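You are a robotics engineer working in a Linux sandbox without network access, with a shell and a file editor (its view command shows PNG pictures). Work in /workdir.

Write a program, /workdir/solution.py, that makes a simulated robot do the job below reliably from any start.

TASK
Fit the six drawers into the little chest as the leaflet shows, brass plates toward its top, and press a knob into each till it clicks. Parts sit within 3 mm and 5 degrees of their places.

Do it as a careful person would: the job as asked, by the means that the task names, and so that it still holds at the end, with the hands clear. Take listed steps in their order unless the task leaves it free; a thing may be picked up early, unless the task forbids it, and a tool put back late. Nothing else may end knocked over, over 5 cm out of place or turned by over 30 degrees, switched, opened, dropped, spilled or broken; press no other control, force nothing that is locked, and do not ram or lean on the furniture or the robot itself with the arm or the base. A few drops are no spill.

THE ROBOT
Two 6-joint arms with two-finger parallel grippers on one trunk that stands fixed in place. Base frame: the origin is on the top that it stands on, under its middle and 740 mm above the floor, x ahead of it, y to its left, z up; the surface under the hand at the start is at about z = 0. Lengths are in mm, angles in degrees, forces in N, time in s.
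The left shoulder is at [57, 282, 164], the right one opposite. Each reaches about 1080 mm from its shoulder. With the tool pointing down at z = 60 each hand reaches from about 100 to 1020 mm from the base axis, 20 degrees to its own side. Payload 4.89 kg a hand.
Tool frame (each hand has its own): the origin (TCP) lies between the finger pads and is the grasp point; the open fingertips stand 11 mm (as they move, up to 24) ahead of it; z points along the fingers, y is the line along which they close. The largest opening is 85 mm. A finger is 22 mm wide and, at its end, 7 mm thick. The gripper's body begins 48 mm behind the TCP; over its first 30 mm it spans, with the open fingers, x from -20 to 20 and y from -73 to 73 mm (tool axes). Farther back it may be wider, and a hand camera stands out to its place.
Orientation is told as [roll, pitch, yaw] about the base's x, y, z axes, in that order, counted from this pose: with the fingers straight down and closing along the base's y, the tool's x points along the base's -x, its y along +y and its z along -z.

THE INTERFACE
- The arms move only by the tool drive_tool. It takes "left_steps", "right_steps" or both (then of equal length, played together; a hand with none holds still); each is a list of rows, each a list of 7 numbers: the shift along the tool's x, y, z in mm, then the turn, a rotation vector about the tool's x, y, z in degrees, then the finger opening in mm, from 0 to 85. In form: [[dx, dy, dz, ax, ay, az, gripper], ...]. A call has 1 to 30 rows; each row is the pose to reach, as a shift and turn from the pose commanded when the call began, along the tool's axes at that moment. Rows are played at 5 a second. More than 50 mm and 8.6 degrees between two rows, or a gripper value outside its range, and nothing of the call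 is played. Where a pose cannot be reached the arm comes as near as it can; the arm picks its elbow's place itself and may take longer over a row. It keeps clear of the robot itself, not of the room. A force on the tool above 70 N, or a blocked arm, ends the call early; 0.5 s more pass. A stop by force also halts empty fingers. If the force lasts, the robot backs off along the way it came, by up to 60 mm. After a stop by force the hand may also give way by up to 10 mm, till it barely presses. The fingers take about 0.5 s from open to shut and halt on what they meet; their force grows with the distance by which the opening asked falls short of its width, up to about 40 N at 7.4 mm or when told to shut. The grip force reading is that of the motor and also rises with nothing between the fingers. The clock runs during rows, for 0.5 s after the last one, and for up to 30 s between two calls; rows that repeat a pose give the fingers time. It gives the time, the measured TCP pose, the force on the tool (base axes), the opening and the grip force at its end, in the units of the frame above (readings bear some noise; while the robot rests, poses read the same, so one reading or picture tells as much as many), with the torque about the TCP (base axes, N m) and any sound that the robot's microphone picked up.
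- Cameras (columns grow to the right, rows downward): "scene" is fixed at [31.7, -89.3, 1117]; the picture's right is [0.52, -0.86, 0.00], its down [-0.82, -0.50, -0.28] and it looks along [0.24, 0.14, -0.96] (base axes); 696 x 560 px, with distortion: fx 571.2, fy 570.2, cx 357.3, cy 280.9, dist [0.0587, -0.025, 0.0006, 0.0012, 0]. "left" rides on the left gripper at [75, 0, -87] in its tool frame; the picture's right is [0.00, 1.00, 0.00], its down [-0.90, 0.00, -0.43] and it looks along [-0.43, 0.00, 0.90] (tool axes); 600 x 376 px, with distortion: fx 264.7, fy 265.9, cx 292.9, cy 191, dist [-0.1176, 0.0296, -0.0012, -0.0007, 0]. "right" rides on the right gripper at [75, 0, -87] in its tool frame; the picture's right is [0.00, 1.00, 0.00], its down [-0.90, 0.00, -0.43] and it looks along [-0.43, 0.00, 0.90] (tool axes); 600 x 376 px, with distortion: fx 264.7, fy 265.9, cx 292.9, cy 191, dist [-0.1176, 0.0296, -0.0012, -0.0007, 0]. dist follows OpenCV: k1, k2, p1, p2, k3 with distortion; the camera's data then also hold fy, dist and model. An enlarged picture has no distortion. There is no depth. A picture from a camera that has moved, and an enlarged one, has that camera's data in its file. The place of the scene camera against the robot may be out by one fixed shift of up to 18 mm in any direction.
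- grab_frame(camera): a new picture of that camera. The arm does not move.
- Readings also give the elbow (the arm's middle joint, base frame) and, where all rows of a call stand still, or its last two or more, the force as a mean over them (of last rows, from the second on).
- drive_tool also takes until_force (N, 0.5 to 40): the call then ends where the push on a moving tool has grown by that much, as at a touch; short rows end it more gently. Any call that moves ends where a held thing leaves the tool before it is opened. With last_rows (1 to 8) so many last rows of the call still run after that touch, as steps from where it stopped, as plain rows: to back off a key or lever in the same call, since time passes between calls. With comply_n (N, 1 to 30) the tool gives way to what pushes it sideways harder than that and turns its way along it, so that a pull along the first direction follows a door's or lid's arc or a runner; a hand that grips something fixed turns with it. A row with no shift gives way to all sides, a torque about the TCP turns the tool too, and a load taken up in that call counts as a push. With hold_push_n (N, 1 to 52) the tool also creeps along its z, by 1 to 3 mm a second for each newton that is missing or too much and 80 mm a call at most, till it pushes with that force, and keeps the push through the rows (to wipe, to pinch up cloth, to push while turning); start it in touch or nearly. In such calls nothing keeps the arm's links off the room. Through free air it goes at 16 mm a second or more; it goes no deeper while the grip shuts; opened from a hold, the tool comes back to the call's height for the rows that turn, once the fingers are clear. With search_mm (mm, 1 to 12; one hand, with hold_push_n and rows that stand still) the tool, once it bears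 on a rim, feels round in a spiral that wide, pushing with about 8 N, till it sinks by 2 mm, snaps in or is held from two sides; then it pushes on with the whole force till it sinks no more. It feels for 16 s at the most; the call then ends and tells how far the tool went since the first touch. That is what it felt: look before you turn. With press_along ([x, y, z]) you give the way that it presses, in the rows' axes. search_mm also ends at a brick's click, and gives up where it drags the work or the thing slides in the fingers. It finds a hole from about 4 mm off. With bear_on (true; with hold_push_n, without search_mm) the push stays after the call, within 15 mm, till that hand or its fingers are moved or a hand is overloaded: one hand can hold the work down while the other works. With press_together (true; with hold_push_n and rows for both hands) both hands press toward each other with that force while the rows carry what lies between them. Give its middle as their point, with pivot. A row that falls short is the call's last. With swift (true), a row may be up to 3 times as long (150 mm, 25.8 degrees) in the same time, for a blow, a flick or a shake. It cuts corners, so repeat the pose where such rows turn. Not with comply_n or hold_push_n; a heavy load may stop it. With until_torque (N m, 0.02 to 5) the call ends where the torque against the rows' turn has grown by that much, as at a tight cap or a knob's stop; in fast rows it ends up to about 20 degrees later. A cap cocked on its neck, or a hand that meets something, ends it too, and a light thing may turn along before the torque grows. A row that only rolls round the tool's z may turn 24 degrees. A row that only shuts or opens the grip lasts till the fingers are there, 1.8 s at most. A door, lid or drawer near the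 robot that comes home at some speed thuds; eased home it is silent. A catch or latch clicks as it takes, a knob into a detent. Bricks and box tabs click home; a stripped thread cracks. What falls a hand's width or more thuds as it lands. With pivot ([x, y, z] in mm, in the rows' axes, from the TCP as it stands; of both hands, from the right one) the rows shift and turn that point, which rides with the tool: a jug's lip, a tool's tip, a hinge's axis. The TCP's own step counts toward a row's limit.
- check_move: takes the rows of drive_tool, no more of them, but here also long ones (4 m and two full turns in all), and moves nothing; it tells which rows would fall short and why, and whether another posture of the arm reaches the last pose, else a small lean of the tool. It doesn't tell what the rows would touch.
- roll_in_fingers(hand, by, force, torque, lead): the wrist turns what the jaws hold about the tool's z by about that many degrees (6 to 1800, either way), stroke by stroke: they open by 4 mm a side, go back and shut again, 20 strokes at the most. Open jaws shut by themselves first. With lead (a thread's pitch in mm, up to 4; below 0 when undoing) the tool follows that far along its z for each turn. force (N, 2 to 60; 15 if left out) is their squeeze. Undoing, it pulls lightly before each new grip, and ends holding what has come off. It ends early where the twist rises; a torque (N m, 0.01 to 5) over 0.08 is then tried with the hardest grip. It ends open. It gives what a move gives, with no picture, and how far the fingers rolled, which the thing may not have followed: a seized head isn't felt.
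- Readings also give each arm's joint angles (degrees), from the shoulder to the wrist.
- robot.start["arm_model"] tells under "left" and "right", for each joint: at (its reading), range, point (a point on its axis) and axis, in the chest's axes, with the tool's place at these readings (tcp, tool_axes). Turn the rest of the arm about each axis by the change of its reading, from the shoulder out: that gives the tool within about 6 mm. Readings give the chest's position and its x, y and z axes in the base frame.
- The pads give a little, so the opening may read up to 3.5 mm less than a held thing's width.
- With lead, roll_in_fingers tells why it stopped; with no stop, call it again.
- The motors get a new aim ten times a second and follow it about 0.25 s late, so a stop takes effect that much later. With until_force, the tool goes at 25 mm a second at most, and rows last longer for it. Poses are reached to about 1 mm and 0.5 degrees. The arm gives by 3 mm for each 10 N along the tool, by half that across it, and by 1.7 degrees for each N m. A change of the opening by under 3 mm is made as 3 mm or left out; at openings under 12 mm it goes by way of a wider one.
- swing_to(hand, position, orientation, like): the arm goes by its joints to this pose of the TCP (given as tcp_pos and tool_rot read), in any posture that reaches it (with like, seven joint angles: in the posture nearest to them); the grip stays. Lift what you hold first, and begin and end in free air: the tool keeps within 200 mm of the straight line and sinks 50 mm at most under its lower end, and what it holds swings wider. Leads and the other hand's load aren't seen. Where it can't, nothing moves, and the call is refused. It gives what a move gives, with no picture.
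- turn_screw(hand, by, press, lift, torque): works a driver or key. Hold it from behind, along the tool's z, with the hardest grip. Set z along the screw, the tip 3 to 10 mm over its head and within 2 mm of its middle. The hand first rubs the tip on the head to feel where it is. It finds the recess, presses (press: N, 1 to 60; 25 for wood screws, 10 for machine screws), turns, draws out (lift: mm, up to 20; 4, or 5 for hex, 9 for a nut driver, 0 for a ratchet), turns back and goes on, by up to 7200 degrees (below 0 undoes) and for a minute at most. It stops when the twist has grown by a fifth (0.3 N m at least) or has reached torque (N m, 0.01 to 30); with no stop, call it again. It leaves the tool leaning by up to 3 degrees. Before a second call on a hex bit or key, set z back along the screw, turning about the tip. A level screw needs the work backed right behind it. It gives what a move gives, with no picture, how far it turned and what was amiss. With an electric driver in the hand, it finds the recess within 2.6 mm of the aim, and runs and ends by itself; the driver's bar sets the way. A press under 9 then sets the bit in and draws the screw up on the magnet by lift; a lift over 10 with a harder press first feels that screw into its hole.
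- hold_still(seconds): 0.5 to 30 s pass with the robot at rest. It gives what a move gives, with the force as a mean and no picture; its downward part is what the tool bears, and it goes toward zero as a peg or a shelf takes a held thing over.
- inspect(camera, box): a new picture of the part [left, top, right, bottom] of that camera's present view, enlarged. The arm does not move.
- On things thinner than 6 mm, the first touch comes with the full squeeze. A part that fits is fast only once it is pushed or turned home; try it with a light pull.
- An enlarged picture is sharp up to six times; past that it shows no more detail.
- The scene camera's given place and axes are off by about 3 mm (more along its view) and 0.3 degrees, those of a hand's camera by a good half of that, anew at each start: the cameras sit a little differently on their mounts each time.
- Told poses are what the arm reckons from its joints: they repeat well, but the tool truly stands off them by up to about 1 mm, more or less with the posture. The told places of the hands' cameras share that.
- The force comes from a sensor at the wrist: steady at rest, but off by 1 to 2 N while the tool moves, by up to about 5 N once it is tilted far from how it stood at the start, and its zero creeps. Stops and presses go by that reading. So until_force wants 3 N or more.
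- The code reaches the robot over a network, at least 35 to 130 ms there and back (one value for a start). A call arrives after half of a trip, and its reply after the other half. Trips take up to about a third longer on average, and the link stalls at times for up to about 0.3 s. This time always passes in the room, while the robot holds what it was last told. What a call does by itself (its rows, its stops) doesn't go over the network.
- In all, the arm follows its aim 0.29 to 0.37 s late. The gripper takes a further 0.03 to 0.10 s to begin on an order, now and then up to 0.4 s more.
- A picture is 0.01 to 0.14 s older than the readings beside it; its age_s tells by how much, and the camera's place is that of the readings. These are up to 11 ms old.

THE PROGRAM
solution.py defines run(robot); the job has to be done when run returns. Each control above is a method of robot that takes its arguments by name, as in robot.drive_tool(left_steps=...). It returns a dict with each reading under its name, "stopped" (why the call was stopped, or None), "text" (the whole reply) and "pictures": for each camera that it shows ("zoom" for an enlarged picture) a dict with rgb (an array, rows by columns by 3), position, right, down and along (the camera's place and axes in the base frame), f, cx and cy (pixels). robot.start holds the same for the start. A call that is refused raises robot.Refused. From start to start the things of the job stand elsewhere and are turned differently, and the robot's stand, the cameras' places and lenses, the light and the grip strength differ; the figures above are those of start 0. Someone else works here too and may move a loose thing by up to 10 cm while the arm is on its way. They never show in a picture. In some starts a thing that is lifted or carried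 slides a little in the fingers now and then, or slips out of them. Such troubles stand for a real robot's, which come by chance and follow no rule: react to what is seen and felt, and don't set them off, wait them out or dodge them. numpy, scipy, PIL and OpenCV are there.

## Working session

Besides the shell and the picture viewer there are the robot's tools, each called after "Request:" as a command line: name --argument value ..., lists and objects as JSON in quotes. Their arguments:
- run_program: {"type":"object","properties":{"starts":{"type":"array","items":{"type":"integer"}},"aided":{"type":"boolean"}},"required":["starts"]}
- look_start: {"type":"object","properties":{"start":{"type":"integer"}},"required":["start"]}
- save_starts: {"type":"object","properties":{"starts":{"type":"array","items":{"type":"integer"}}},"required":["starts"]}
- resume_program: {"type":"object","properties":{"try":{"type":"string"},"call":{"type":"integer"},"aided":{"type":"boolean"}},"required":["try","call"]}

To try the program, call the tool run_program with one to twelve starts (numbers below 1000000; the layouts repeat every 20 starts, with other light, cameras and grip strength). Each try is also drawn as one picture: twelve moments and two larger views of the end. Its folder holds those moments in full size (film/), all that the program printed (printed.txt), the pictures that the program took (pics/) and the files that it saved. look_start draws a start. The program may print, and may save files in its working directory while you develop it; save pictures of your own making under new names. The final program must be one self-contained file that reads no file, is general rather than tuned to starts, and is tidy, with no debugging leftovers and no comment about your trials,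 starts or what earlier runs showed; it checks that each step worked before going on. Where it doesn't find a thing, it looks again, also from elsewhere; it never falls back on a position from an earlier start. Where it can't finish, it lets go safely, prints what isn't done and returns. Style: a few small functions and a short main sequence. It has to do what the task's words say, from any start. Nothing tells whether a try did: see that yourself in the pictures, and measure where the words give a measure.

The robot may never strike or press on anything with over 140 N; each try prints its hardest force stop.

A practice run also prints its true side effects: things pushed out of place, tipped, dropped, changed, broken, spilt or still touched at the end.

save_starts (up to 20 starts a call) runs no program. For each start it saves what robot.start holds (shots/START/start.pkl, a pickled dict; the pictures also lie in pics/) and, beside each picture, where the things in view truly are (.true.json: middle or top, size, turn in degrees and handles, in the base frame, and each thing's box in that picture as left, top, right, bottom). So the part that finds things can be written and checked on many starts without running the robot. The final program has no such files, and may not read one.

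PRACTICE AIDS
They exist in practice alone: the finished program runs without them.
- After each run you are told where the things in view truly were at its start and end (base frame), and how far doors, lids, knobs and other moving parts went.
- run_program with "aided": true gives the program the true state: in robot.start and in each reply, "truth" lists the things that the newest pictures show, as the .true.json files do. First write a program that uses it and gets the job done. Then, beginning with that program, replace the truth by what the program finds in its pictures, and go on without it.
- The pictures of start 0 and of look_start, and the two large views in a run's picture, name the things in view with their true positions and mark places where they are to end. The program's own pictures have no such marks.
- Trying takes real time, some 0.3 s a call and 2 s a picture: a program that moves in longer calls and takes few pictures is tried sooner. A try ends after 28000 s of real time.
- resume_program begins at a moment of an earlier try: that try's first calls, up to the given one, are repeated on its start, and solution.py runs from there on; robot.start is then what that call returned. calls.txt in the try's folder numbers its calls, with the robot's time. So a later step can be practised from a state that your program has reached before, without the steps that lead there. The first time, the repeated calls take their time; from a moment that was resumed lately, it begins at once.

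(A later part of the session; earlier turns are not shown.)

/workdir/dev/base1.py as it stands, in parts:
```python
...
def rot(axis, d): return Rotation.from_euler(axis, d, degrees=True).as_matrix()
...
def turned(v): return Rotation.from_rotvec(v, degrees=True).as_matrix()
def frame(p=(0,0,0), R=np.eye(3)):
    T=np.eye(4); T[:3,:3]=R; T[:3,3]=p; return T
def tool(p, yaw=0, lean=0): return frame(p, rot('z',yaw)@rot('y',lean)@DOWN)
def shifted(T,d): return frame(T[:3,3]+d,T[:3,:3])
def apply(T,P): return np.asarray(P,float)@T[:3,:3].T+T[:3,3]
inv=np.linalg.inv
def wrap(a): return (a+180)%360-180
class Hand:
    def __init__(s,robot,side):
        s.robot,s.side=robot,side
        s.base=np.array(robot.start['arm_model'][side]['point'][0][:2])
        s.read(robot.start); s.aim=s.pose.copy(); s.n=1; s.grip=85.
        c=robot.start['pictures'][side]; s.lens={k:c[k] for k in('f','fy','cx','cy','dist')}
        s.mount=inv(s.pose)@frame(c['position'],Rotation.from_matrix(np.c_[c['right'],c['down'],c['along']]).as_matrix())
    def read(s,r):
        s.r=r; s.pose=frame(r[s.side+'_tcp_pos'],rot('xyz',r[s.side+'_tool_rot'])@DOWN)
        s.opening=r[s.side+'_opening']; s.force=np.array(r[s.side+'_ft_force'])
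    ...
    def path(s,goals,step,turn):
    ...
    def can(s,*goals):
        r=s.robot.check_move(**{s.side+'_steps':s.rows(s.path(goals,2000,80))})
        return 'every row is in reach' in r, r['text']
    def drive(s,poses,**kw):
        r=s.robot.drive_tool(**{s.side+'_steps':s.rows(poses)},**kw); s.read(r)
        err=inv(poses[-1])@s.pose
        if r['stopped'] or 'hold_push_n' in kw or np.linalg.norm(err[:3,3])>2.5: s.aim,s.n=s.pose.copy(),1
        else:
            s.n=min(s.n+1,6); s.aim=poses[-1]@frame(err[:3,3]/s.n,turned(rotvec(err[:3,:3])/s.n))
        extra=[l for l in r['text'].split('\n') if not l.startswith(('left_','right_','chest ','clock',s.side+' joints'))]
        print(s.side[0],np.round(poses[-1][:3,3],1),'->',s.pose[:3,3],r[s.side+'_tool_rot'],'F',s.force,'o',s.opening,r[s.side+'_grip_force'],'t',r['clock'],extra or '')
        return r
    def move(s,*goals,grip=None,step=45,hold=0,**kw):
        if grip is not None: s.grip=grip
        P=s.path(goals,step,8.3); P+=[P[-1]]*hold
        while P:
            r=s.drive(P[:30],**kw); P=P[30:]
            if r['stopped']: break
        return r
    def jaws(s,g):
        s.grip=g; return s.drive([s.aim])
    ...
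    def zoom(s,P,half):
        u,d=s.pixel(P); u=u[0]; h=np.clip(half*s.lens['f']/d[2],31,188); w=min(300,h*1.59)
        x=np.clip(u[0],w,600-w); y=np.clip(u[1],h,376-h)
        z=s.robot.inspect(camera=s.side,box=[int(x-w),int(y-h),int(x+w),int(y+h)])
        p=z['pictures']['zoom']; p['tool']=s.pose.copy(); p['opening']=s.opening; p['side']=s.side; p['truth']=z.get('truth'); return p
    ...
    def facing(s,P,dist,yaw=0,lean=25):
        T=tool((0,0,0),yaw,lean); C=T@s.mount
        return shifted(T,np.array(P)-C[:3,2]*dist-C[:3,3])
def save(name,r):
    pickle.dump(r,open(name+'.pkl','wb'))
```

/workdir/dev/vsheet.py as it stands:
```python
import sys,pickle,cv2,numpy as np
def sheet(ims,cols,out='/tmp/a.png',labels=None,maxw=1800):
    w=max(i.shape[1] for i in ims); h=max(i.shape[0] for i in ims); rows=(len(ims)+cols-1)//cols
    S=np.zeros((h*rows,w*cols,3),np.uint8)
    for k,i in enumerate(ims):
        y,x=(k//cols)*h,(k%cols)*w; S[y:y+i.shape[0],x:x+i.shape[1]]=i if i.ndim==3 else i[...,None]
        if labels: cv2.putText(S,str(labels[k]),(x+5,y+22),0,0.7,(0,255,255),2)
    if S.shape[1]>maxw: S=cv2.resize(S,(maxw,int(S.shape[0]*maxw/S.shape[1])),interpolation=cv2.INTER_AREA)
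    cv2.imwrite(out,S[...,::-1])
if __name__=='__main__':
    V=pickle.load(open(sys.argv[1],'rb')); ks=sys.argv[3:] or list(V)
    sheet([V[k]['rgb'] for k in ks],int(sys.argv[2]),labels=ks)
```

Request:
run_program --starts '[0,20,40]' --aided true

```text
start 0: the program ran to its end; ended at 38 s after 22 calls; force stops 0; side effects: chest red is still touched; picture: runs/006_start0/film.png
truly, at the start (base frame, mm): small red drawer middle [413.0, -174.0, 51.0], turned 68.0 degrees; small yellow drawer middle [306.0, 323.0, 51.0], turned 154.0 degrees; small green drawer middle [344.0, -323.0, 51.0], turned -52.0 degrees; small blue drawer middle [370.0, 62.0, 51.0], turned 177.0 degrees; small purple drawer middle [309.0, 577.0, 24.0], turned 42.0 degrees; small pink drawer middle [382.0, -11.0, 51.0], turned 97.0 degrees; small wooden knob middle [215.0, 275.0, 33.0], turned -90.0 degrees; small wooden knob middle [215.0, 345.0, 33.0], turned -90.0 degrees; small wooden knob middle [215.0, 415.0, 33.0], turned -90.0 degrees; small wooden knob middle [215.0, -125.0, 33.0], turned -90.0 degrees; small wooden knob middle [215.0, -195.0, 33.0], turned -90.0 degrees; small wooden knob middle [215.0, -265.0, 33.0], turned -90.0 degrees; chest leaflet middle [610.0, 75.0, 133.0], turned -90.0 degrees; little chest middle [246.0, 75.0, 54.0], turned -90.0 degrees; chest carrying board middle [325.0, 75.0, 14.0], turned -90.0 degrees
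truly, at the end (base frame, mm): small red drawer middle [400.0, -50.0, 210.0], turned 90.0 degrees; small yellow drawer middle [306.0, 323.0, 51.0], turned 154.0 degrees; small green drawer middle [344.0, -323.0, 51.0], turned -52.0 degrees; small blue drawer middle [370.0, 62.0, 51.0], turned 177.0 degrees; small purple drawer middle [309.0, 577.0, 24.0], turned 42.0 degrees; small pink drawer middle [382.0, -11.0, 51.0], turned 97.0 degrees; small wooden knob middle [215.0, 275.0, 33.0], turned -90.0 degrees; small wooden knob middle [215.0, 345.0, 33.0], turned -90.0 degrees; small wooden knob middle [215.0, 415.0, 33.0], turned -90.0 degrees; small wooden knob middle [215.0, -125.0, 33.0], turned -90.0 degrees; small wooden knob middle [215.0, -195.0, 33.0], turned -90.0 degrees; small wooden knob middle [215.0, -265.0, 33.0], turned -90.0 degrees; little chest middle [246.0, 75.0, 54.0], turned -90.0 degrees; chest carrying board middle [325.0, 75.0, 14.0], turned -90.0 degrees; chest leaflet middle [610.0, 75.0, 133.0], turned -90.0 degrees
l [400. 520. 350.] -> [399.7 519.6 350.2] [-0.2, -0.1, 0.0] F [0.1 0.4 0.4] o 85.2 0.0 t 2.0 
r [ 400. -100.  250.] -> [400.3 -99.7 250.2] [-0.1, 0.0, 0.0] F [0.2 0.1 0.2] o 85.2 0.0 t 3.9 
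r [ 413. -174.  147.] -> [ 412.8 -174.1  146.7] [0.2, 0.2, -22.0] F [0.  1.1 0.1] o 70.0 0.0 t 5.3 
r [ 413. -174.  100.] -> [ 413.  -174.1  100.7] [0.1, 0.1, -21.9] F [-0.2  0.4  0.5] o 70.0 0.0 t 8.0 
r [ 413.  -174.   100.2] -> [ 413.  -174.   100.9] [0.0, 0.0, -21.9] F [-0.8  0.2  2.7] o 56.8 40.0 t 9.9 
r [ 413. -174.  217.] -> [ 413.1 -174.   216.9] [0.1, 0.0, -22.0] F [ 0.4  0.4 -0.6] o 56.8 39.0 t 11.5 
r [400. -50. 260.] -> [399.8 -50.2 259.1] [-0.1, 0.0, -0.2] F [-0.3  0.  -0.6] o 56.8 39.2 t 13.1 
l [399.4  66.9 250.3] -> [399.1  67.  249.4] [-0.5, -61.8, -89.3] F [-0.4  0.1  0.3] o 85.2 0.0 t 17.7 
r [400. -50. 260.] -> [400.2 -49.9 259.5] [0.1, 0.0, 89.7] F [-0.3  0.4 -0.4] o 56.8 39.3 t 20.8 
r [400. -50. 260.] -> [399.9 -49.9 260. ] [0.2, -0.1, 179.8] F [-0.3  0.3 -0.5] o 56.8 39.2 t 24.0 
r [400. -50. 260.] -> [400.  -50.1 260. ] [-0.1, 0.0, -65.2] F [0.1 0.3 0.2] o 56.8 39.7 t 31.0 
r [400. -50. 260.] -> [400.2 -50.3 259.5] [-0.1, 0.0, -89.7] F [-0.2  0.  -0.4] o 56.8 39.6 t 32.4 
l [399.3 236.7 378.1] -> [399.2 236.8 377.8] [-0.2, -61.8, -89.7] F [-0.7 -0.2  0.9] o 85.2 0.1 t 34.4 
r [400. -50. 260.] -> [400.1 -50.3 260. ] [0.0, 0.0, -0.1] F [-0.3  0.  -0.3] o 56.8 39.9 t 37.5

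start 20: the program ran to its end; ended at 36 s after 22 calls; force stops 0; side effects: chest red is still touched; picture: runs/006_start20/film.png
truly, at the start (base frame, mm): small red drawer middle [413.0, -174.0, 51.0], turned 68.0 degrees; small yellow drawer middle [306.0, 323.0, 51.0], turned 154.0 degrees; small green drawer middle [344.0, -323.0, 51.0], turned -52.0 degrees; small blue drawer middle [370.0, 62.0, 51.0], turned 177.0 degrees; small purple drawer middle [309.0, 577.0, 24.0], turned 42.0 degrees; small pink drawer middle [382.0, -11.0, 51.0], turned 97.0 degrees; small wooden knob middle [215.0, 275.0, 33.0], turned -90.0 degrees; small wooden knob middle [215.0, 345.0, 33.0], turned -90.0 degrees; small wooden knob middle [215.0, 415.0, 33.0], turned -90.0 degrees; small wooden knob middle [215.0, -125.0, 33.0], turned -90.0 degrees; small wooden knob middle [215.0, -195.0, 33.0], turned -90.0 degrees; small wooden knob middle [215.0, -265.0, 33.0], turned -90.0 degrees; chest leaflet middle [610.0, 75.0, 133.0], turned -90.0 degrees; little chest middle [246.0, 75.0, 54.0], turned -90.0 degrees; chest carrying board middle [325.0, 75.0, 14.0], turned -90.0 degrees
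truly, at the end (base frame, mm): small red drawer middle [400.0, -50.0, 210.0], turned 90.0 degrees; small yellow drawer middle [306.0, 323.0, 51.0], turned 154.0 degrees; small green drawer middle [344.0, -323.0, 51.0], turned -52.0 degrees; small blue drawer middle [370.0, 62.0, 51.0], turned 177.0 degrees; small purple drawer middle [309.0, 577.0, 24.0], turned 42.0 degrees; small pink drawer middle [382.0, -11.0, 51.0], turned 97.0 degrees; small wooden knob middle [215.0, 275.0, 33.0], turned -90.0 degrees; small wooden knob middle [215.0, 345.0, 33.0], turned -90.0 degrees; small wooden knob middle [215.0, 415.0, 33.0], turned -90.0 degrees; small wooden knob middle [215.0, -125.0, 33.0], turned -90.0 degrees; small wooden knob middle [215.0, -195.0, 33.0], turned -90.0 degrees; small wooden knob middle [215.0, -265.0, 33.0], turned -90.0 degrees; little chest middle [246.0, 75.0, 54.0], turned -90.0 degrees; chest carrying board middle [325.0, 75.0, 14.0], turned -90.0 degrees; chest leaflet middle [610.0, 75.0, 133.0], turned -90.0 degrees
l [400. 520. 350.] -> [399.3 520.3 349.5] [-0.2, -0.1, 0.0] F [ 0.2 -0.4  0.4] o 85.1 0.0 t 1.9 
r [ 400. -100.  250.] -> [399.7 -99.8 249.4] [-0.2, -0.1, 0.0] F [ 0.2 -0.3  0.6] o 85.1 0.1 t 3.6 
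r [ 413. -174.  147.] -> [ 412.7 -173.7  147.4] [0.3, 0.2, -22.0] F [0.5 0.  0.2] o 70.1 0.0 t 4.9 
r [ 413. -174.  100.] -> [ 412.9 -174.2  100.3] [0.2, 0.0, -21.9] F [0.6 0.1 0.6] o 70.1 0.0 t 7.5 
r [ 413.  -174.   100.1] -> [ 413.  -174.4  100.6] [-0.1, -0.2, -21.8] F [1.  0.1 0.2] o 57.3 39.3 t 9.2 
r [ 413. -174.  217.] -> [ 412.8 -174.1  217.5] [0.0, -0.1, -21.9] F [ 0.4  0.2 -0.7] o 57.3 38.6 t 10.7 
r [400. -50. 260.] -> [400.6 -49.4 259.5] [0.0, 0.1, -0.1] F [-0.5 -0.4 -0.1] o 57.3 38.2 t 12.1 
l [401.   68.1 249.8] -> [400.8  68.1 249.2] [0.2, -61.8, -90.0] F [ 2.2 -0.8  0. ] o 85.1 0.1 t 16.6 
r [400. -50. 260.] -> [400.8 -50.  259.8] [0.2, 0.2, 89.8] F [ 0.2  0.3 -0.1] o 57.3 38.8 t 19.7 
r [400. -50. 260.] -> [400.7 -50.  259.7] [0.1, -0.2, 180.0] F [ 0.3 -0.3 -0.5] o 57.3 39.0 t 22.7 
r [400. -50. 260.] -> [400.3 -50.2 260. ] [0.0, 0.1, -65.4] F [ 0.7  0.4 -0.2] o 57.3 38.2 t 29.6 
r [400. -50. 260.] -> [400.4 -50.2 259.6] [-0.1, 0.1, -89.9] F [ 0.3 -0.5 -0.5] o 57.3 38.9 t 30.9 
l [401.1 238.  377.2] -> [401.5 238.  377. ] [0.3, -61.9, -89.9] F [ 1.8 -1.7  0.1] o 85.1 0.1 t 32.7 
r [400. -50. 260.] -> [400.3 -50.2 259.6] [0.0, 0.2, 0.0] F [ 0.3 -0.1  0.2] o 57.3 38.5 t 35.8

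start 40: the program ran to its end; ended at 35 s after 22 calls; force stops 0; side effects: chest red is still touched; picture: runs/006_start40/film.png
truly, at the start (base frame, mm): small red drawer middle [413.0, -174.0, 51.0], turned 68.0 degrees; small yellow drawer middle [306.0, 323.0, 51.0], turned 154.0 degrees; small green drawer middle [344.0, -323.0, 51.0], turned -52.0 degrees; small blue drawer middle [370.0, 62.0, 51.0], turned 177.0 degrees; small purple drawer middle [309.0, 577.0, 24.0], turned 42.0 degrees; small pink drawer middle [382.0, -11.0, 51.0], turned 97.0 degrees; small wooden knob middle [215.0, 275.0, 33.0], turned -90.0 degrees; small wooden knob middle [215.0, 345.0, 33.0], turned -90.0 degrees; small wooden knob middle [215.0, 415.0, 33.0], turned -90.0 degrees; small wooden knob middle [215.0, -125.0, 33.0], turned -90.0 degrees; small wooden knob middle [215.0, -195.0, 33.0], turned -90.0 degrees; small wooden knob middle [215.0, -265.0, 33.0], turned -90.0 degrees; chest leaflet middle [610.0, 75.0, 133.0], turned -90.0 degrees; chest carrying board middle [325.0, 75.0, 14.0], turned -90.0 degrees; little chest middle [246.0, 75.0, 54.0], turned -90.0 degrees
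truly, at the end (base frame, mm): small red drawer middle [400.0, -50.0, 206.0], turned 90.0 degrees; small yellow drawer middle [306.0, 323.0, 51.0], turned 154.0 degrees; small green drawer middle [344.0, -323.0, 51.0], turned -52.0 degrees; small blue drawer middle [370.0, 62.0, 51.0], turned 177.0 degrees; small purple drawer middle [309.0, 577.0, 24.0], turned 42.0 degrees; small pink drawer middle [382.0, -11.0, 51.0], turned 97.0 degrees; small wooden knob middle [215.0, 275.0, 33.0], turned -90.0 degrees; small wooden knob middle [215.0, 345.0, 33.0], turned -90.0 degrees; small wooden knob middle [215.0, 415.0, 33.0], turned -90.0 degrees; small wooden knob middle [215.0, -125.0, 33.0], turned -90.0 degrees; small wooden knob middle [215.0, -195.0, 33.0], turned -90.0 degrees; small wooden knob middle [215.0, -265.0, 33.0], turned -90.0 degrees; little chest middle [246.0, 75.0, 54.0], turned -90.0 degrees; chest carrying board middle [325.0, 75.0, 14.0], turned -90.0 degrees; chest leaflet middle [610.0, 75.0, 133.0], turned -90.0 degrees
l [400. 520. 350.] -> [399.1 519.9 350.2] [-0.3, -0.1, 0.0] F [-0.5 -0.1  0.2] o 85.3 0.0 t 2.3 
r [ 400. -100.  250.] -> [ 399.5 -100.4  250.4] [-0.1, -0.2, -0.1] F [ 0.3 -0.1  0.4] o 85.3 0.0 t 3.7 
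r [ 413. -174.  147.] -> [ 412.9 -174.1  146.9] [0.3, 0.1, -21.9] F [-0.3  0.2  0. ] o 69.8 0.1 t 4.9 
r [ 413. -174.  100.] -> [ 412.2 -173.7   99.1] [0.2, 0.0, -21.8] F [ 0.3 -0.4  0.5] o 69.8 0.2 t 7.5 
r [ 412.8 -173.9   99.8] -> [ 412.9 -173.8  100.6] [-0.1, -0.2, -21.8] F [-0.8  0.3  2.9] o 56.9 42.9 t 9.1 
r [ 413. -174.  217.] -> [ 413.2 -174.   216.9] [-0.1, -0.1, -21.8] F [ 0.2 -0.1 -0.6] o 56.9 42.7 t 10.4 
r [400. -50. 260.] -> [399.9 -49.  260.3] [-0.2, 0.1, 0.0] F [-0.1 -0.3 -0.5] o 56.9 42.7 t 11.7 
l [400.4  68.6 250.5] -> [399.9  68.4 249. ] [-0.2, -61.8, -90.0] F [-0.7  2.3  0.9] o 85.3 0.1 t 16.1 
r [400. -50. 260.] -> [400.1 -49.6 259.8] [0.0, 0.1, 89.9] F [-0.4 -0.2 -0.2] o 56.9 42.7 t 19.0 
r [400. -50. 260.] -> [400.1 -50.4 259.6] [0.2, 0.1, 179.8] F [-0.2 -0.1 -0.2] o 56.9 42.3 t 21.9 
r [400. -50. 260.] -> [400.4 -49.9 260.5] [-0.2, 0.2, -65.4] F [-0.3 -0.3 -0.2] o 56.9 42.7 t 28.6 
r [400. -50. 260.] -> [400.5 -49.9 260. ] [-0.2, 0.2, -90.1] F [-0.1 -0.2  0. ] o 56.9 42.6 t 29.8 
l [400.5 238.4 378. ] -> [400.1 238.2 377.1] [-0.2, -61.9, -89.6] F [-0.6  1.7  0.8] o 85.3 0.1 t 31.6 
r [400. -50. 260.] -> [400.4 -49.9 259.5] [-0.1, 0.2, -0.1] F [-0.2 -0.1 -0.2] o 56.9 42.8 t 34.4
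```

```bash
cd /workdir; python3 - <<'EOF'
import pickle,sys
sys.path.insert(0,'dev')
from vsheet import sheet
A=pickle.load(open('runs/006_start20/geo.pkl','rb'));B=pickle.load(open('runs/006_start40/geo.pkl','rb'))
sheet([A['side0']['rgb'],A['side1']['rgb'],A['side2']['rgb'],B['side0']['rgb'],B['side2']['rgb'],A['hand2']['rgb']],3)
EOF
```

```text
(no output)
```

View /tmp/a.png

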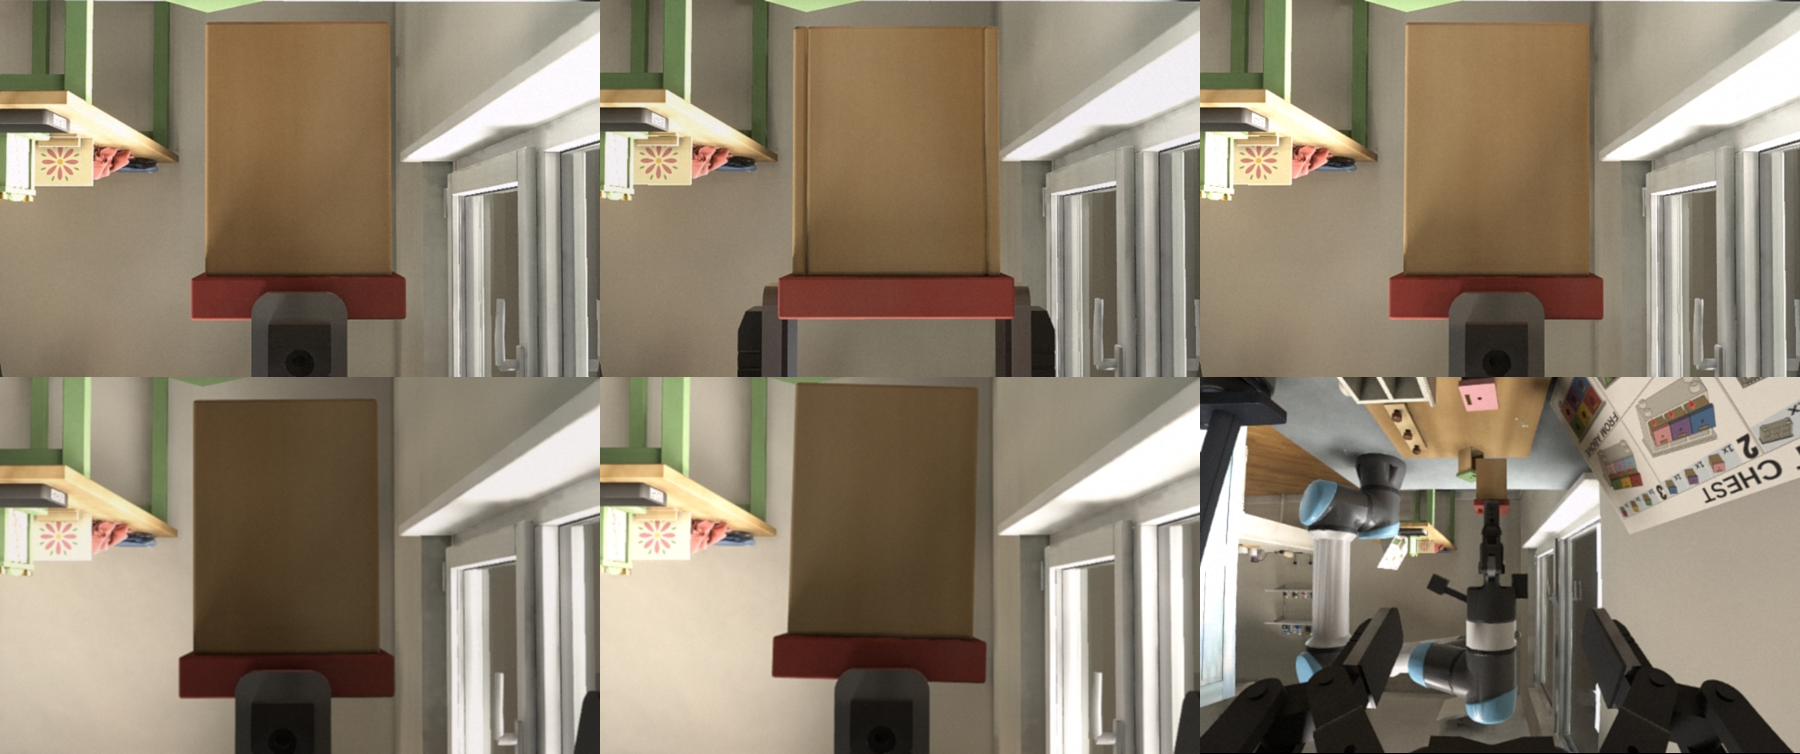

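```bash
cd /workdir; cat > dev/meas.py <<'EOF'
import pickle,sys,numpy as np,cv2
sys.path.insert(0,'dev')
from base1 import *
from vsheet import sheet
from scipy.optimize import least_squares
from scipy.ndimage import map_coordinates, gaussian_filter1d
def cam(p): return frame(p['position'],Rotation.from_matrix(np.c_[p['right'],p['down'],p['along']]).as_matrix())
def proj(p,C,P):
    d=apply(inv(C),P); return np.stack([p['cx']+p['f']*d[...,0]/d[...,2],p['cy']+p['f']*d[...,1]/d[...,2]],-1)
def search(p,a,b,r):
    t=b-a; L=np.linalg.norm(t,axis=1,keepdims=True); n=np.c_[-t[:,1],t[:,0]]/L
    s=np.arange(-r-2,r+2.01,0.5); k=np.linspace(0,1,8)
    U=a[:,None,None]+t[:,None,None]*k[None,None,:,None]+n[:,None,None]*s[None,:,None,None]
    I=cv2.remap(p['rgb'].astype(np.float32),U[...,0].reshape(len(a),-1).astype(np.float32),U[...,1].reshape(len(a),-1).astype(np.float32),cv2.INTER_LINEAR,borderMode=cv2.BORDER_REPLICATE).reshape(len(a),len(s),8,3).mean(2)
    g=np.linalg.norm(gaussian_filter1d(I,1.5,axis=1,order=1),axis=2)
    j=g[:,4:-4].argmax(1)+4; i=np.arange(len(a)); l,c,rr=g[i,j-1],g[i,j],g[i,j+1]
    o=s[j]+0.5*np.clip(0.5*(l-rr)/(l-2*c+rr-1e-9),-1,1)
    m=(a+b)/2; ins=(m>5).all(1)&(m[:,0]<595)&(m[:,1]<372)
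    return m+n*o[:,None],n,c*ins
def pieces(segs,n=3):
    segs=np.array(segs,float); k=np.linspace(0.08,0.92,n+1)
    P=segs[:,None,0]+(segs[:,1]-segs[:,0])[:,None]*k[None,:,None]
    return np.stack([P[:,:-1],P[:,1:]],2).reshape(-1,2,3)
def rect(x,y,w,h,z):
    c=[(x-w/2,y-h/2,z),(x+w/2,y-h/2,z),(x+w/2,y+h/2,z),(x-w/2,y+h/2,z)]; return [(c[i],c[(i+1)%4]) for i in range(4)]
def solve(ps,model,x0,free,rs=(10,6,3,3,2,2),show=None):
    x=np.array(x0,float); free=np.array(free,bool)
    def cams(x): return [cam(p)@frame(x[:3],turned(x[3:6])) for p in ps]
    for r in rs:
        obs=[]
        for k,(p,C) in enumerate(zip(ps,cams(x))):
            u=proj(p,C,model(x[6:],k)); obs.append(search(p,u[:,0],u[:,1],r))
        def res(v):
            y=x.copy(); y[free]=v
            return np.concatenate([((proj(p,C,model(y[6:],k)).mean(1)-q)*n).sum(1)*(w>1.0) for k,(p,C,(q,n,w)) in enumerate(zip(ps,cams(y),obs))])
        f=least_squares(res,x[free],loss='cauchy',f_scale=max(0.5,r/4)); x[free]=f.x
    print(np.round(x,2),'med',np.median(abs(f.fun)))
    ims=[]
    for k,(p,C) in enumerate(zip(ps,cams(x))):
        im=p['rgb'].copy()
        for a,b in proj(p,C,model(x[6:],k)): cv2.line(im,tuple((a*16).astype(int)),tuple((b*16).astype(int)),(0,255,0),1,cv2.LINE_AA,4)
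        ims.append(im)
    if show: sheet(ims,show)
    return x
if __name__=='__main__':
    np.set_printoptions(suppress=True,linewidth=200)
    V=pickle.load(open('runs/005_start0/geo.pkl','rb'))
    ps=[V[k] for k in V if k.startswith('chest')]
    def chest(x,k):
        cx,cy,z,yaw,px,py,w,h=x
        S=sum([rect(i*px,j*py,w,h,0) for i in(-.5,.5) for j in(-1,0,1)],[])
        return apply(frame([cx,cy,z],rot('z',yaw)),pieces(S))
    x=solve(ps,chest,[0]*6+[250,75,87,0,53,59,46,52],[1]*14,show=3)
    for p in ps: solve([p],chest,x,[0]*6+[1]*4+[0]*4,rs=(3,2))
    ps=[V[k] for k in V if k.startswith('drawer')]
    def drawer(x,k):
        cx,cy,z,yaw,w,h,bx,bw,bh,r=x
        a=np.radians(np.arange(13)*30); c=np.c_[r*np.cos(a),r*np.sin(a),0*a]
        return apply(frame([cx,cy,z],rot('z',yaw)),np.r_[pieces(rect(0,0,w,h,0)),pieces(rect(bx,0,bw,bh,0),1),np.stack([c[:-1],c[1:]],1)])
    y=solve(ps,drawer,[*x[:6],413,-174,87,158,51,57,17,7,24,3.3],[0]*6+[1]*10,rs=(6,4,3,2,2))
EOF
python3 dev/meas.py
```

```text
[  1.02   0.71 -59.16   0.23   0.03   0.06 250.11  74.45  85.73  -0.01  67.79  75.31  58.91  66.52] med 0.1968132809115949
[  1.02   0.71 -59.16   0.23   0.03   0.06 250.24  74.66  85.59   0.02  67.79  75.31  58.91  66.52] med 0.09344770908750957
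[  1.02   0.71 -59.16   0.23   0.03   0.06 250.55  74.27  85.9    0.02  67.79  75.31  58.91  66.52] med 0.0936304395855667
[  1.02   0.71 -59.16   0.23   0.03   0.06 250.08  74.46  85.55   0.01  67.79  75.31  58.91  66.52] med 0.0790633337599419
[  1.02   0.71 -59.16   0.23   0.03   0.06 250.14  74.4   85.11  -0.01  67.79  75.31  58.91  66.52] med 0.071520459401918
[  1.02   0.71 -59.16   0.23   0.03   0.06 250.09  74.52  85.72  -0.03  67.79  75.31  58.91  66.52] med 0.07836894734232291
[  1.02   0.71 -59.16   0.23   0.03   0.06 250.23  74.39  86.42  -0.    67.79  75.31  58.91  66.52] med 0.08949290776293958
[   1.02    0.71  -59.16    0.23    0.03    0.06  414.12 -175.4    86.15  151.06   53.2    41.74   18.76    5.64   28.38    4.38] med 0.0
```

View /tmp/a.png

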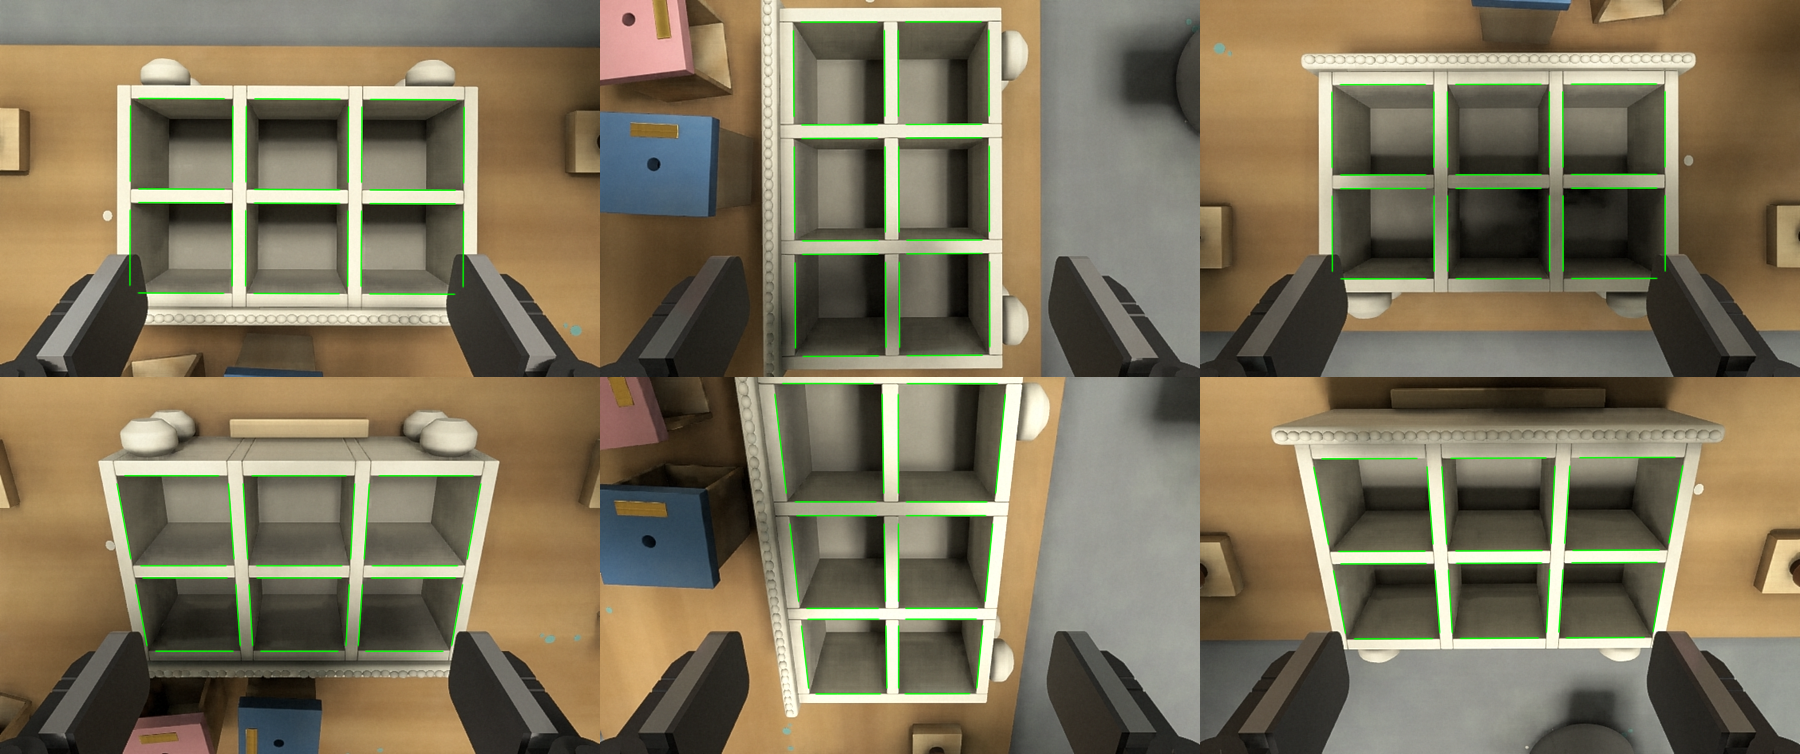

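```bash
cd /workdir; cat > dev/meas2.py <<'EOF'
from meas import *
np.set_printoptions(suppress=True,linewidth=200)
V=pickle.load(open('runs/005_start0/geo.pkl','rb'))
def drawer(x,k):
    cx,cy,z,yaw,w,h,bx,bw,bh,r=x
    a=np.radians(np.arange(13)*30); c=np.c_[r*np.cos(a),r*np.sin(a),0*a]
    return apply(frame([cx,cy,z],rot('z',yaw)),np.r_[pieces(rect(0,0,w,h,0)),pieces(rect(bx,0,bw,bh,0.5),1),np.stack([c[:-1],c[1:]],1)])
ps=[V[k] for k in V if k.startswith('drawer') or k=='held0']
y=solve(ps,drawer,[0.8,0.6,0,0.2,0,0,413,-174,87,158,51,57,17,7,24,3.3],[1,1,1,0,0,0]+[1]*4+[0,0]+[1]*4,rs=(6,4,3,2,2))
y=solve(ps,drawer,y,[1,1,1,1,1,0]+[1]*10,rs=(2,2))
def chest(x,k):
    cx,cy,z,yaw,px,py,w,h=x
    S=sum([rect(i*px,j*py,w,h,0) for i in(-.5,.5) for j in(-1,0,1)],[])
    return apply(frame([cx,cy,z],rot('z',yaw)),pieces(S))
ps=[V[k] for k in V if k.startswith('chest')]
for dz in (0,y[2]):
  x=solve(ps,chest,[0,0,dz,0,0,0]+[250,75,87,0,53,59,46,52],[1,1,0]+[1]*11)
def outer(v,k):
    return apply(frame(x[6:9],rot('z',x[9])),pieces(rect(v[0],0,v[1],v[2],0)))
solve(ps,outer,[*x[:6],0,113,184],[0]*6+[1]*3,rs=(4,2,2))
# body from the side views
for st in (0,20):
  B=pickle.load(open(f'runs/006_start{st}/geo.pkl','rb'))
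  ps=[B['side%d'%k] for k in range(4)]
  def body(v,k):
    x,y,z,w,h,L,t,ox=v; S=[]
    T=frame([x,y,z],rot('z',[0,90,180,-90][k]))
    def face(w,h,z0,z1,ox):
        e=[(ox+w/2,h/2),(ox-w/2,h/2),(ox-w/2,-h/2),(ox+w/2,-h/2)]; a,b=e[(-k)%4],e[(-k+1)%4]
        return [((*a,z0),(*a,z1)),((*b,z0),(*b,z1)),((*a,z1),(*b,z1))],[((*a,z0),(*b,z0))]
    f,top=face(51,57,0,-t,0); b,_=face(w,h,-t-2,-L,ox)
    return apply(T,pieces(f+top+b))
  solve(ps,body,[0]*6+[400,-50,246,44,50,72,10,0],[0]*6+[1]*8,rs=(10,6,3,2,2),show=2)
EOF
cd dev; sed -i "s#sys.path.insert(0,'dev')#sys.path.insert(0,'/workdir/dev')#" meas.py; cd ..; python3 dev/meas2.py
```

```text
[   0.65    0.34    0.43    0.2     0.      0.    412.03 -174.34   87.64  158.48   51.     57.     16.86    6.75   23.75    3.48] med 0.30438331951718445
[  -0.35   -0.65   -0.76   -0.1     0.32    0.    412.   -174.35   87.7   158.47   51.39   57.36   16.99    6.89   23.89    3.49] med 0.24442686594676716
[  0.79   0.37   0.     0.21   0.04  -0.08 249.08  74.55  86.08   0.12  53.41  59.33  46.38  52.42] med 0.20079563730888822
[  0.79   0.37  -0.76   0.21   0.04  -0.07 249.09  74.55  86.07   0.12  53.59  59.54  46.54  52.6 ] med 0.2002540855266393
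[  0.79   0.37  -0.76   0.21   0.04  -0.07  -0.14 113.58 185.52] med 0.19628939968047315
[  0.     0.     0.     0.     0.     0.   399.92 -50.18 243.4   44.9   50.69  71.79   9.62  -0.12] med 0.3660307529089325
[  0.     0.     0.     0.     0.     0.   400.77 -52.11 246.36  44.01  50.43  72.11  10.63  -0.02] med 0.4758637414281053
```

```bash
cd /workdir; python3 - <<'EOF'
s=open('dev/base1.py').read()
s=s.replace("print(s.side[0]","log(s.side[0]")
s=s.replace("class Hand:","""LOG=[]
def log(*a):
    with open('log.txt','a') as f: print(*a,file=f)
class Hand:""")
open('dev/base1.py','w').write(s)
m=open('dev/meas.py').read()
a=m.index('from scipy.optimize'); b=m.index('    print(np.round(x,2)')
open('dev/fit1.py','w').write(m[a:b]+"    return x\n")
EOF
cat > dev/aided.py <<'EOF'
V={}
def tip(o): return 24-57+np.sqrt(57**2-(o/2-6.2)**2)
def box(h,b):
    z=h.robot.inspect(camera=h.side,box=b); p=z['pictures']['zoom']; p['tool']=h.pose.copy(); p['opening']=h.opening; p['side']=h.side; p['truth']=z.get('truth'); return p
def thing(p,name): return [t for t in p['truth'] if name in t['name']]
def chestm(x,k):
    S=sum([rect(i*53.5,j*59.5,46.5,52.5,0) for i in(-.5,.5) for j in(-1,0,1)],[])
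    return apply(frame(x[:3],rot('z',x[3])),pieces(S))
def drawerm(x,k):
    a=np.radians(np.arange(13)*30); c=np.c_[3.45*np.cos(a),3.45*np.sin(a),0*a]
    return apply(frame(x[:3],rot('z',x[3])),np.r_[pieces(rect(0,0,51,57,0)),pieces(rect(17,0,7,24,0.5),1),np.stack([c[:-1],c[1:]],1)])
def up(h,z): h.move(frame([*h.aim[:2,3],max(z,h.aim[2,3])],h.aim[:3,:3]))
def park(h):
    up(h,220); h.move(tool([380,np.sign(h.base[1])*520,300]),grip=85)
def run(robot):
    try: job(robot)
    finally: save('data',V)
def job(robot):
    H={s:Hand(robot,s) for s in('left','right')}; L,R=H['left'],H['right']
    known={}
    for h,y in((L,330),(R,-280)):
        up(h,350); h.move(tool([385,y,420],0,10))
    for h in(L,R):
        for k,b in enumerate(([0,20,330,228],[270,20,600,228])):
            p=V[f'survey_{h.side}{k}']=box(h,b)
            for t in p['truth']: known[t['name']+(str(t['centre'][1]) if 'knob' in t['name'] else '')]=t
        V[f'survey_{h.side}_all']=box(h,[0,0,600,376])
    C=np.array(known['little chest']['centre'])+[3.5,0,32]; lf=np.array(known['chest leaflet']['centre'])
    chest={}
    park(L)
    for h in(R,L):
        h.move(h.facing(C+[15,0,0],230,0,12)); p=V['chest_'+h.side]=h.zoom(C,90)
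        chest[h.side]=solve([p],chestm,[0]*6+[*C,0],[0]*6+[1]*4,rs=(8,4,2,2))[6:]; log('chest',chest[h.side]-[*C,0])
        P=lf+[-40,0,-20]; h.move(h.facing(P,400,0,-15)); V['leaflet_'+h.side]=h.zoom(P,170)
        park(h)
    cells=dict(blue=(-.5,1),purple=(-.5,0),pink=(-.5,-1),yellow=(.5,0),red=(.5,1),green=(.5,-1)); done=[]; last=None
    for c,(i,j) in cells.items():
        t=known[f'small {c} drawer']; h=L if t['centre'][1]>C[1] else R
        if last and last is not h: park(last)
        last=h; up(h,200)
        P=np.array(t['centre'],float); h.move(h.facing(P,270,0,15),grip=85); p=V['look_'+c]=h.zoom(P,85)
        t=(thing(p,c) or [t])[0]
        if t['tilt']>10:
            for k,y in enumerate((60,-60)): h.move(h.facing(P,270,y,0)); V[f'lying{k}_'+c]=h.zoom(P,70)
            continue
        P=np.array(t['centre'],float)+[0,0,36]; b=t['yaw']+90
        for off in ((90,-90,0,180) if i<0 else (0,180,90,-90)):
            w=51 if off%180 else 57; G=tool(P+[0,0,tip(w)-14],b+off); cell=C+[i*53.5,j*59.5,0]
            if h.can(shifted(G,[0,0,60]),G,shifted(G,[0,0,100]),tool(cell+[0,0,100],off),tool(cell+[0,0,25],off))[0]: break
        h.move(shifted(G,[0,0,50]),grip=w+12); p=V['hover_'+c]=h.zoom(P-[0,0,15],55)
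        t2=(thing(p,c) or [t])[0]
        if np.linalg.norm(np.array(t2['centre'])-t['centre'])>3: log('MOVED',t,t2); continue
        r=h.move(G,until_force=6)
        if r['stopped']: continue
        h.jaws(0); p=V['grip_'+c]=h.zoom(P-[0,0,20],50)
        r=h.move(shifted(G,[0,0,95]),step=35)
        if not r['stopped']: r=h.move(tool(cell+[0,0,72+16+tip(w)-14],off),step=35)
        if r['stopped']:
            h.jaws(85); h.move(tool([*h.aim[:2,3],380],0,10)); V['dropped_'+c]=box(h,[0,0,600,376]); log('DROP',thing(V['dropped_'+c],c)); continue
        p=V['held_'+c]=h.zoom(h.pose[:3,3]-[0,0,45],70); log('held',thing(p,c))
        Q=apply(h.pose,[0,0,tip(w)-14]); x=solve([p],drawerm,[0]*6+[*Q,0],[0]*6+[1]*4,rs=(12,8,4,2,2))[6:]
        xc=solve([p],chestm,[0]*6+[*chest[h.side]],[0]*6+[1]*4,rs=(8,4,2,2))[6:]
        log('inhand',x-[*Q,0],'chest',xc-[*C,0])
        cell=apply(frame(xc[:3],rot('z',xc[3])),[i*53.5,j*59.5,0])
        G=frame(cell,rot('z',xc[3]))@inv(frame(x[:3],rot('z',x[3])))@h.pose; G[2,3]=h.pose[2,3]-10
        h.move(G); G[2,3]=(96 if c in('red','green') or (off%180==0)==(i<0) else 86)+2+tip(w)
        r=h.move(G,until_force=6,step=10)
        h.jaws(w+8); h.move(shifted(h.aim,[0,0,70])); p=V['seated_'+c]=h.zoom(cell,70); log('seated',thing(p,c))
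        if thing(p,c) and abs(thing(p,c)[0]['centre'][2]-60)<3: done.append(c)
    knobs=sorted([t for k,t in known.items() if 'knob' in k],key=lambda t:t['centre'][1])
    for n,(t,c) in enumerate(zip(knobs,['green','pink','purple','yellow','blue','red'])):
        if c not in done: continue
        i,j=cells[c]; h=L if t['centre'][1]>C[1] else R
        if last and last is not h: park(last)
        last=h; up(h,180); P=np.array([*t['centre'][:2],41.]); cell=C+[i*53.5,j*59.5,10]
        yaw=np.degrees(np.arctan2(*(P[:2]-h.base)[::-1]))
        for lean in(0,10,20,25,30,35):
            G=tool(P,yaw,lean)@frame([0,0,7.5-24])
            if h.can(shifted(G,[0,0,110]),G,shifted(G,[0,0,110]),shifted(G,cell+[0,0,40]-P))[0]: break
        log('knob',P,yaw,lean)
        h.move(shifted(G,[0,0,110]),shifted(G,[0,0,40]),grip=40); p=V[f'knob{n}']=h.zoom(P,40)
        r=h.move(G,until_force=6)
        if r['stopped']: continue
        h.jaws(0); V[f'kgrip{n}']=h.zoom(P,25)
        if h.opening<15: log('MISSED',thing(p,'knob')); continue
        r=h.move(shifted(G,[0,0,110]),step=35)
        G2=shifted(G,cell+[0,0,14]-P)
        if not r['stopped']: r=h.move(shifted(G2,[0,0,40]),shifted(G2,[0,0,20]),step=35)
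        if r['stopped']:
            h.jaws(85); h.move(tool([380,h.aim[1,3],380],0,10)); V[f'kdropped{n}']=box(h,[0,0,600,376]); log('KDROP',thing(V[f'kdropped{n}'],'knob')); continue
        p=V[f'kheld{n}']=h.zoom(cell+[0,0,20],35); log('kheld',[k for k in thing(p,'knob') if k['centre'][2]>110])
        h.move(shifted(G2,[0,0,9]))
        d=[float(v) for v in h.aim[:3,:3].T@[0,0,-1]]
        r=h.drive([h.aim]*5,hold_push_n=25,search_mm=4,press_along=d); log('depth',h.pose[2,3]-G2[2,3])
        h.jaws(32); h.move(shifted(h.aim,[0,0,50])); p=V[f'kseated{n}']=h.zoom(cell,40); log('kseated',[k for k in thing(p,'knob') if k['centre'][2]>90])
    h.move(h.facing(C+[15,0,0],230,0,12),grip=85); V['final']=h.zoom(C,90)
    park(last)
EOF
cat dev/base1.py dev/fit1.py dev/aided.py > solution.py
```

```text
(no output)
```

Request:
run_program --starts '[2]' --aided true

```text
start 2: the program crashed; ended at 6 s after 10 calls; force stops 0; side effects: none; picture: runs/007_start2/film.png
truly, at the start (base frame, mm): small red drawer middle [283.0, -244.0, 51.0], turned 133.0 degrees; small yellow drawer middle [417.0, 438.0, 51.0], turned -2.0 degrees; small green drawer middle [374.0, -274.0, 51.0], turned 118.0 degrees; small blue drawer middle [410.0, 293.0, 51.0], turned 96.0 degrees; small purple drawer middle [298.0, 348.0, 51.0], turned 143.0 degrees; small pink drawer middle [416.0, -128.0, 51.0], turned -157.0 degrees; small wooden knob middle [215.0, 275.0, 33.0], turned -90.0 degrees; small wooden knob middle [215.0, 345.0, 33.0], turned -90.0 degrees; small wooden knob middle [215.0, 415.0, 33.0], turned -90.0 degrees; small wooden knob middle [215.0, -125.0, 33.0], turned -90.0 degrees; small wooden knob middle [215.0, -195.0, 33.0], turned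 -90.0 degrees; small wooden knob middle [215.0, -265.0, 33.0], turned -90.0 degrees; chest leaflet middle [615.0, 11.0, 133.0], turned -90.0 degrees; chest carrying board middle [325.0, 75.0, 14.0], turned -90.0 degrees; little chest middle [246.0, 75.0, 54.0], turned -90.0 degrees
truly, at the end (base frame, mm): small red drawer middle [283.0, -244.0, 51.0], turned 133.0 degrees; small yellow drawer middle [417.0, 438.0, 51.0], turned -2.0 degrees; small green drawer middle [374.0, -274.0, 51.0], turned 118.0 degrees; small blue drawer middle [410.0, 293.0, 51.0], turned 96.0 degrees; small purple drawer middle [298.0, 348.0, 51.0], turned 143.0 degrees; small pink drawer middle [416.0, -128.0, 51.0], turned -157.0 degrees; small wooden knob middle [215.0, 275.0, 33.0], turned -90.0 degrees; small wooden knob middle [215.0, 345.0, 33.0], turned -90.0 degrees; small wooden knob middle [215.0, 415.0, 33.0], turned -90.0 degrees; small wooden knob middle [215.0, -125.0, 33.0], turned -90.0 degrees; small wooden knob middle [215.0, -195.0, 33.0], turned -90.0 degrees; small wooden knob middle [215.0, -265.0, 33.0], turned -90.0 degrees
Traceback (most recent call last):
  File "solution.py", line 129, in run
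    try: job(robot)
         ~~~^^^^^^^
  File "solution.py", line 141, in job
    C=np.array(known['little chest']['centre'])+[3.5,0,32]; lf=np.array(known['chest leaflet']['centre'])
               ~~~~~^^^^^^^^^^^^^^^^
KeyError: 'little chest'
```

```bash
cd /workdir; python3 dev/vsheet.py runs/007_start2/data.pkl 3; cat runs/007_start2/log.txt; grep -h -o '"f": [0-9.]*, "cx": [-0-9.]*, "cy": [-0-9.]*' runs/007_start2/pics/*zoom.json
```

```text
l [512.3 383.9 367.3] -> [512.3 383.9 367.3] [0.0, -0.2, 0.1] F [-0.3  0.   0. ] o 85.2 0.1 t 0.9 
l [385. 330. 420.] -> [384.9 330.7 419.9] [0.2, 9.5, 0.1] F [-0.5 -0.3 -0.3] o 85.2 0.1 t 2.4 
r [ 550.4 -107.6  350. ] -> [ 550.6 -107.5  350.1] [0.0, 0.0, 0.2] F [ 0.  -0.1  0.2] o 85.2 0.0 t 3.2 
r [ 385. -280.  420.] -> [ 384.9 -279.3  420. ] [-0.1, 9.7, 0.2] F [ 0.5 -0.1 -0.3] o 85.2 0.1 t 5.1 
"f": 427.5, "cx": 534.6, "cy": 308.7
"f": 426.3, "cx": 38.7, "cy": 308.3
"f": 234.0, "cx": 292.2, "cy": 190.0
"f": 427.5, "cx": 534.6, "cy": 308.7
"f": 426.3, "cx": 38.7, "cy": 308.3
"f": 234.0, "cx": 292.2, "cy": 190.0
```

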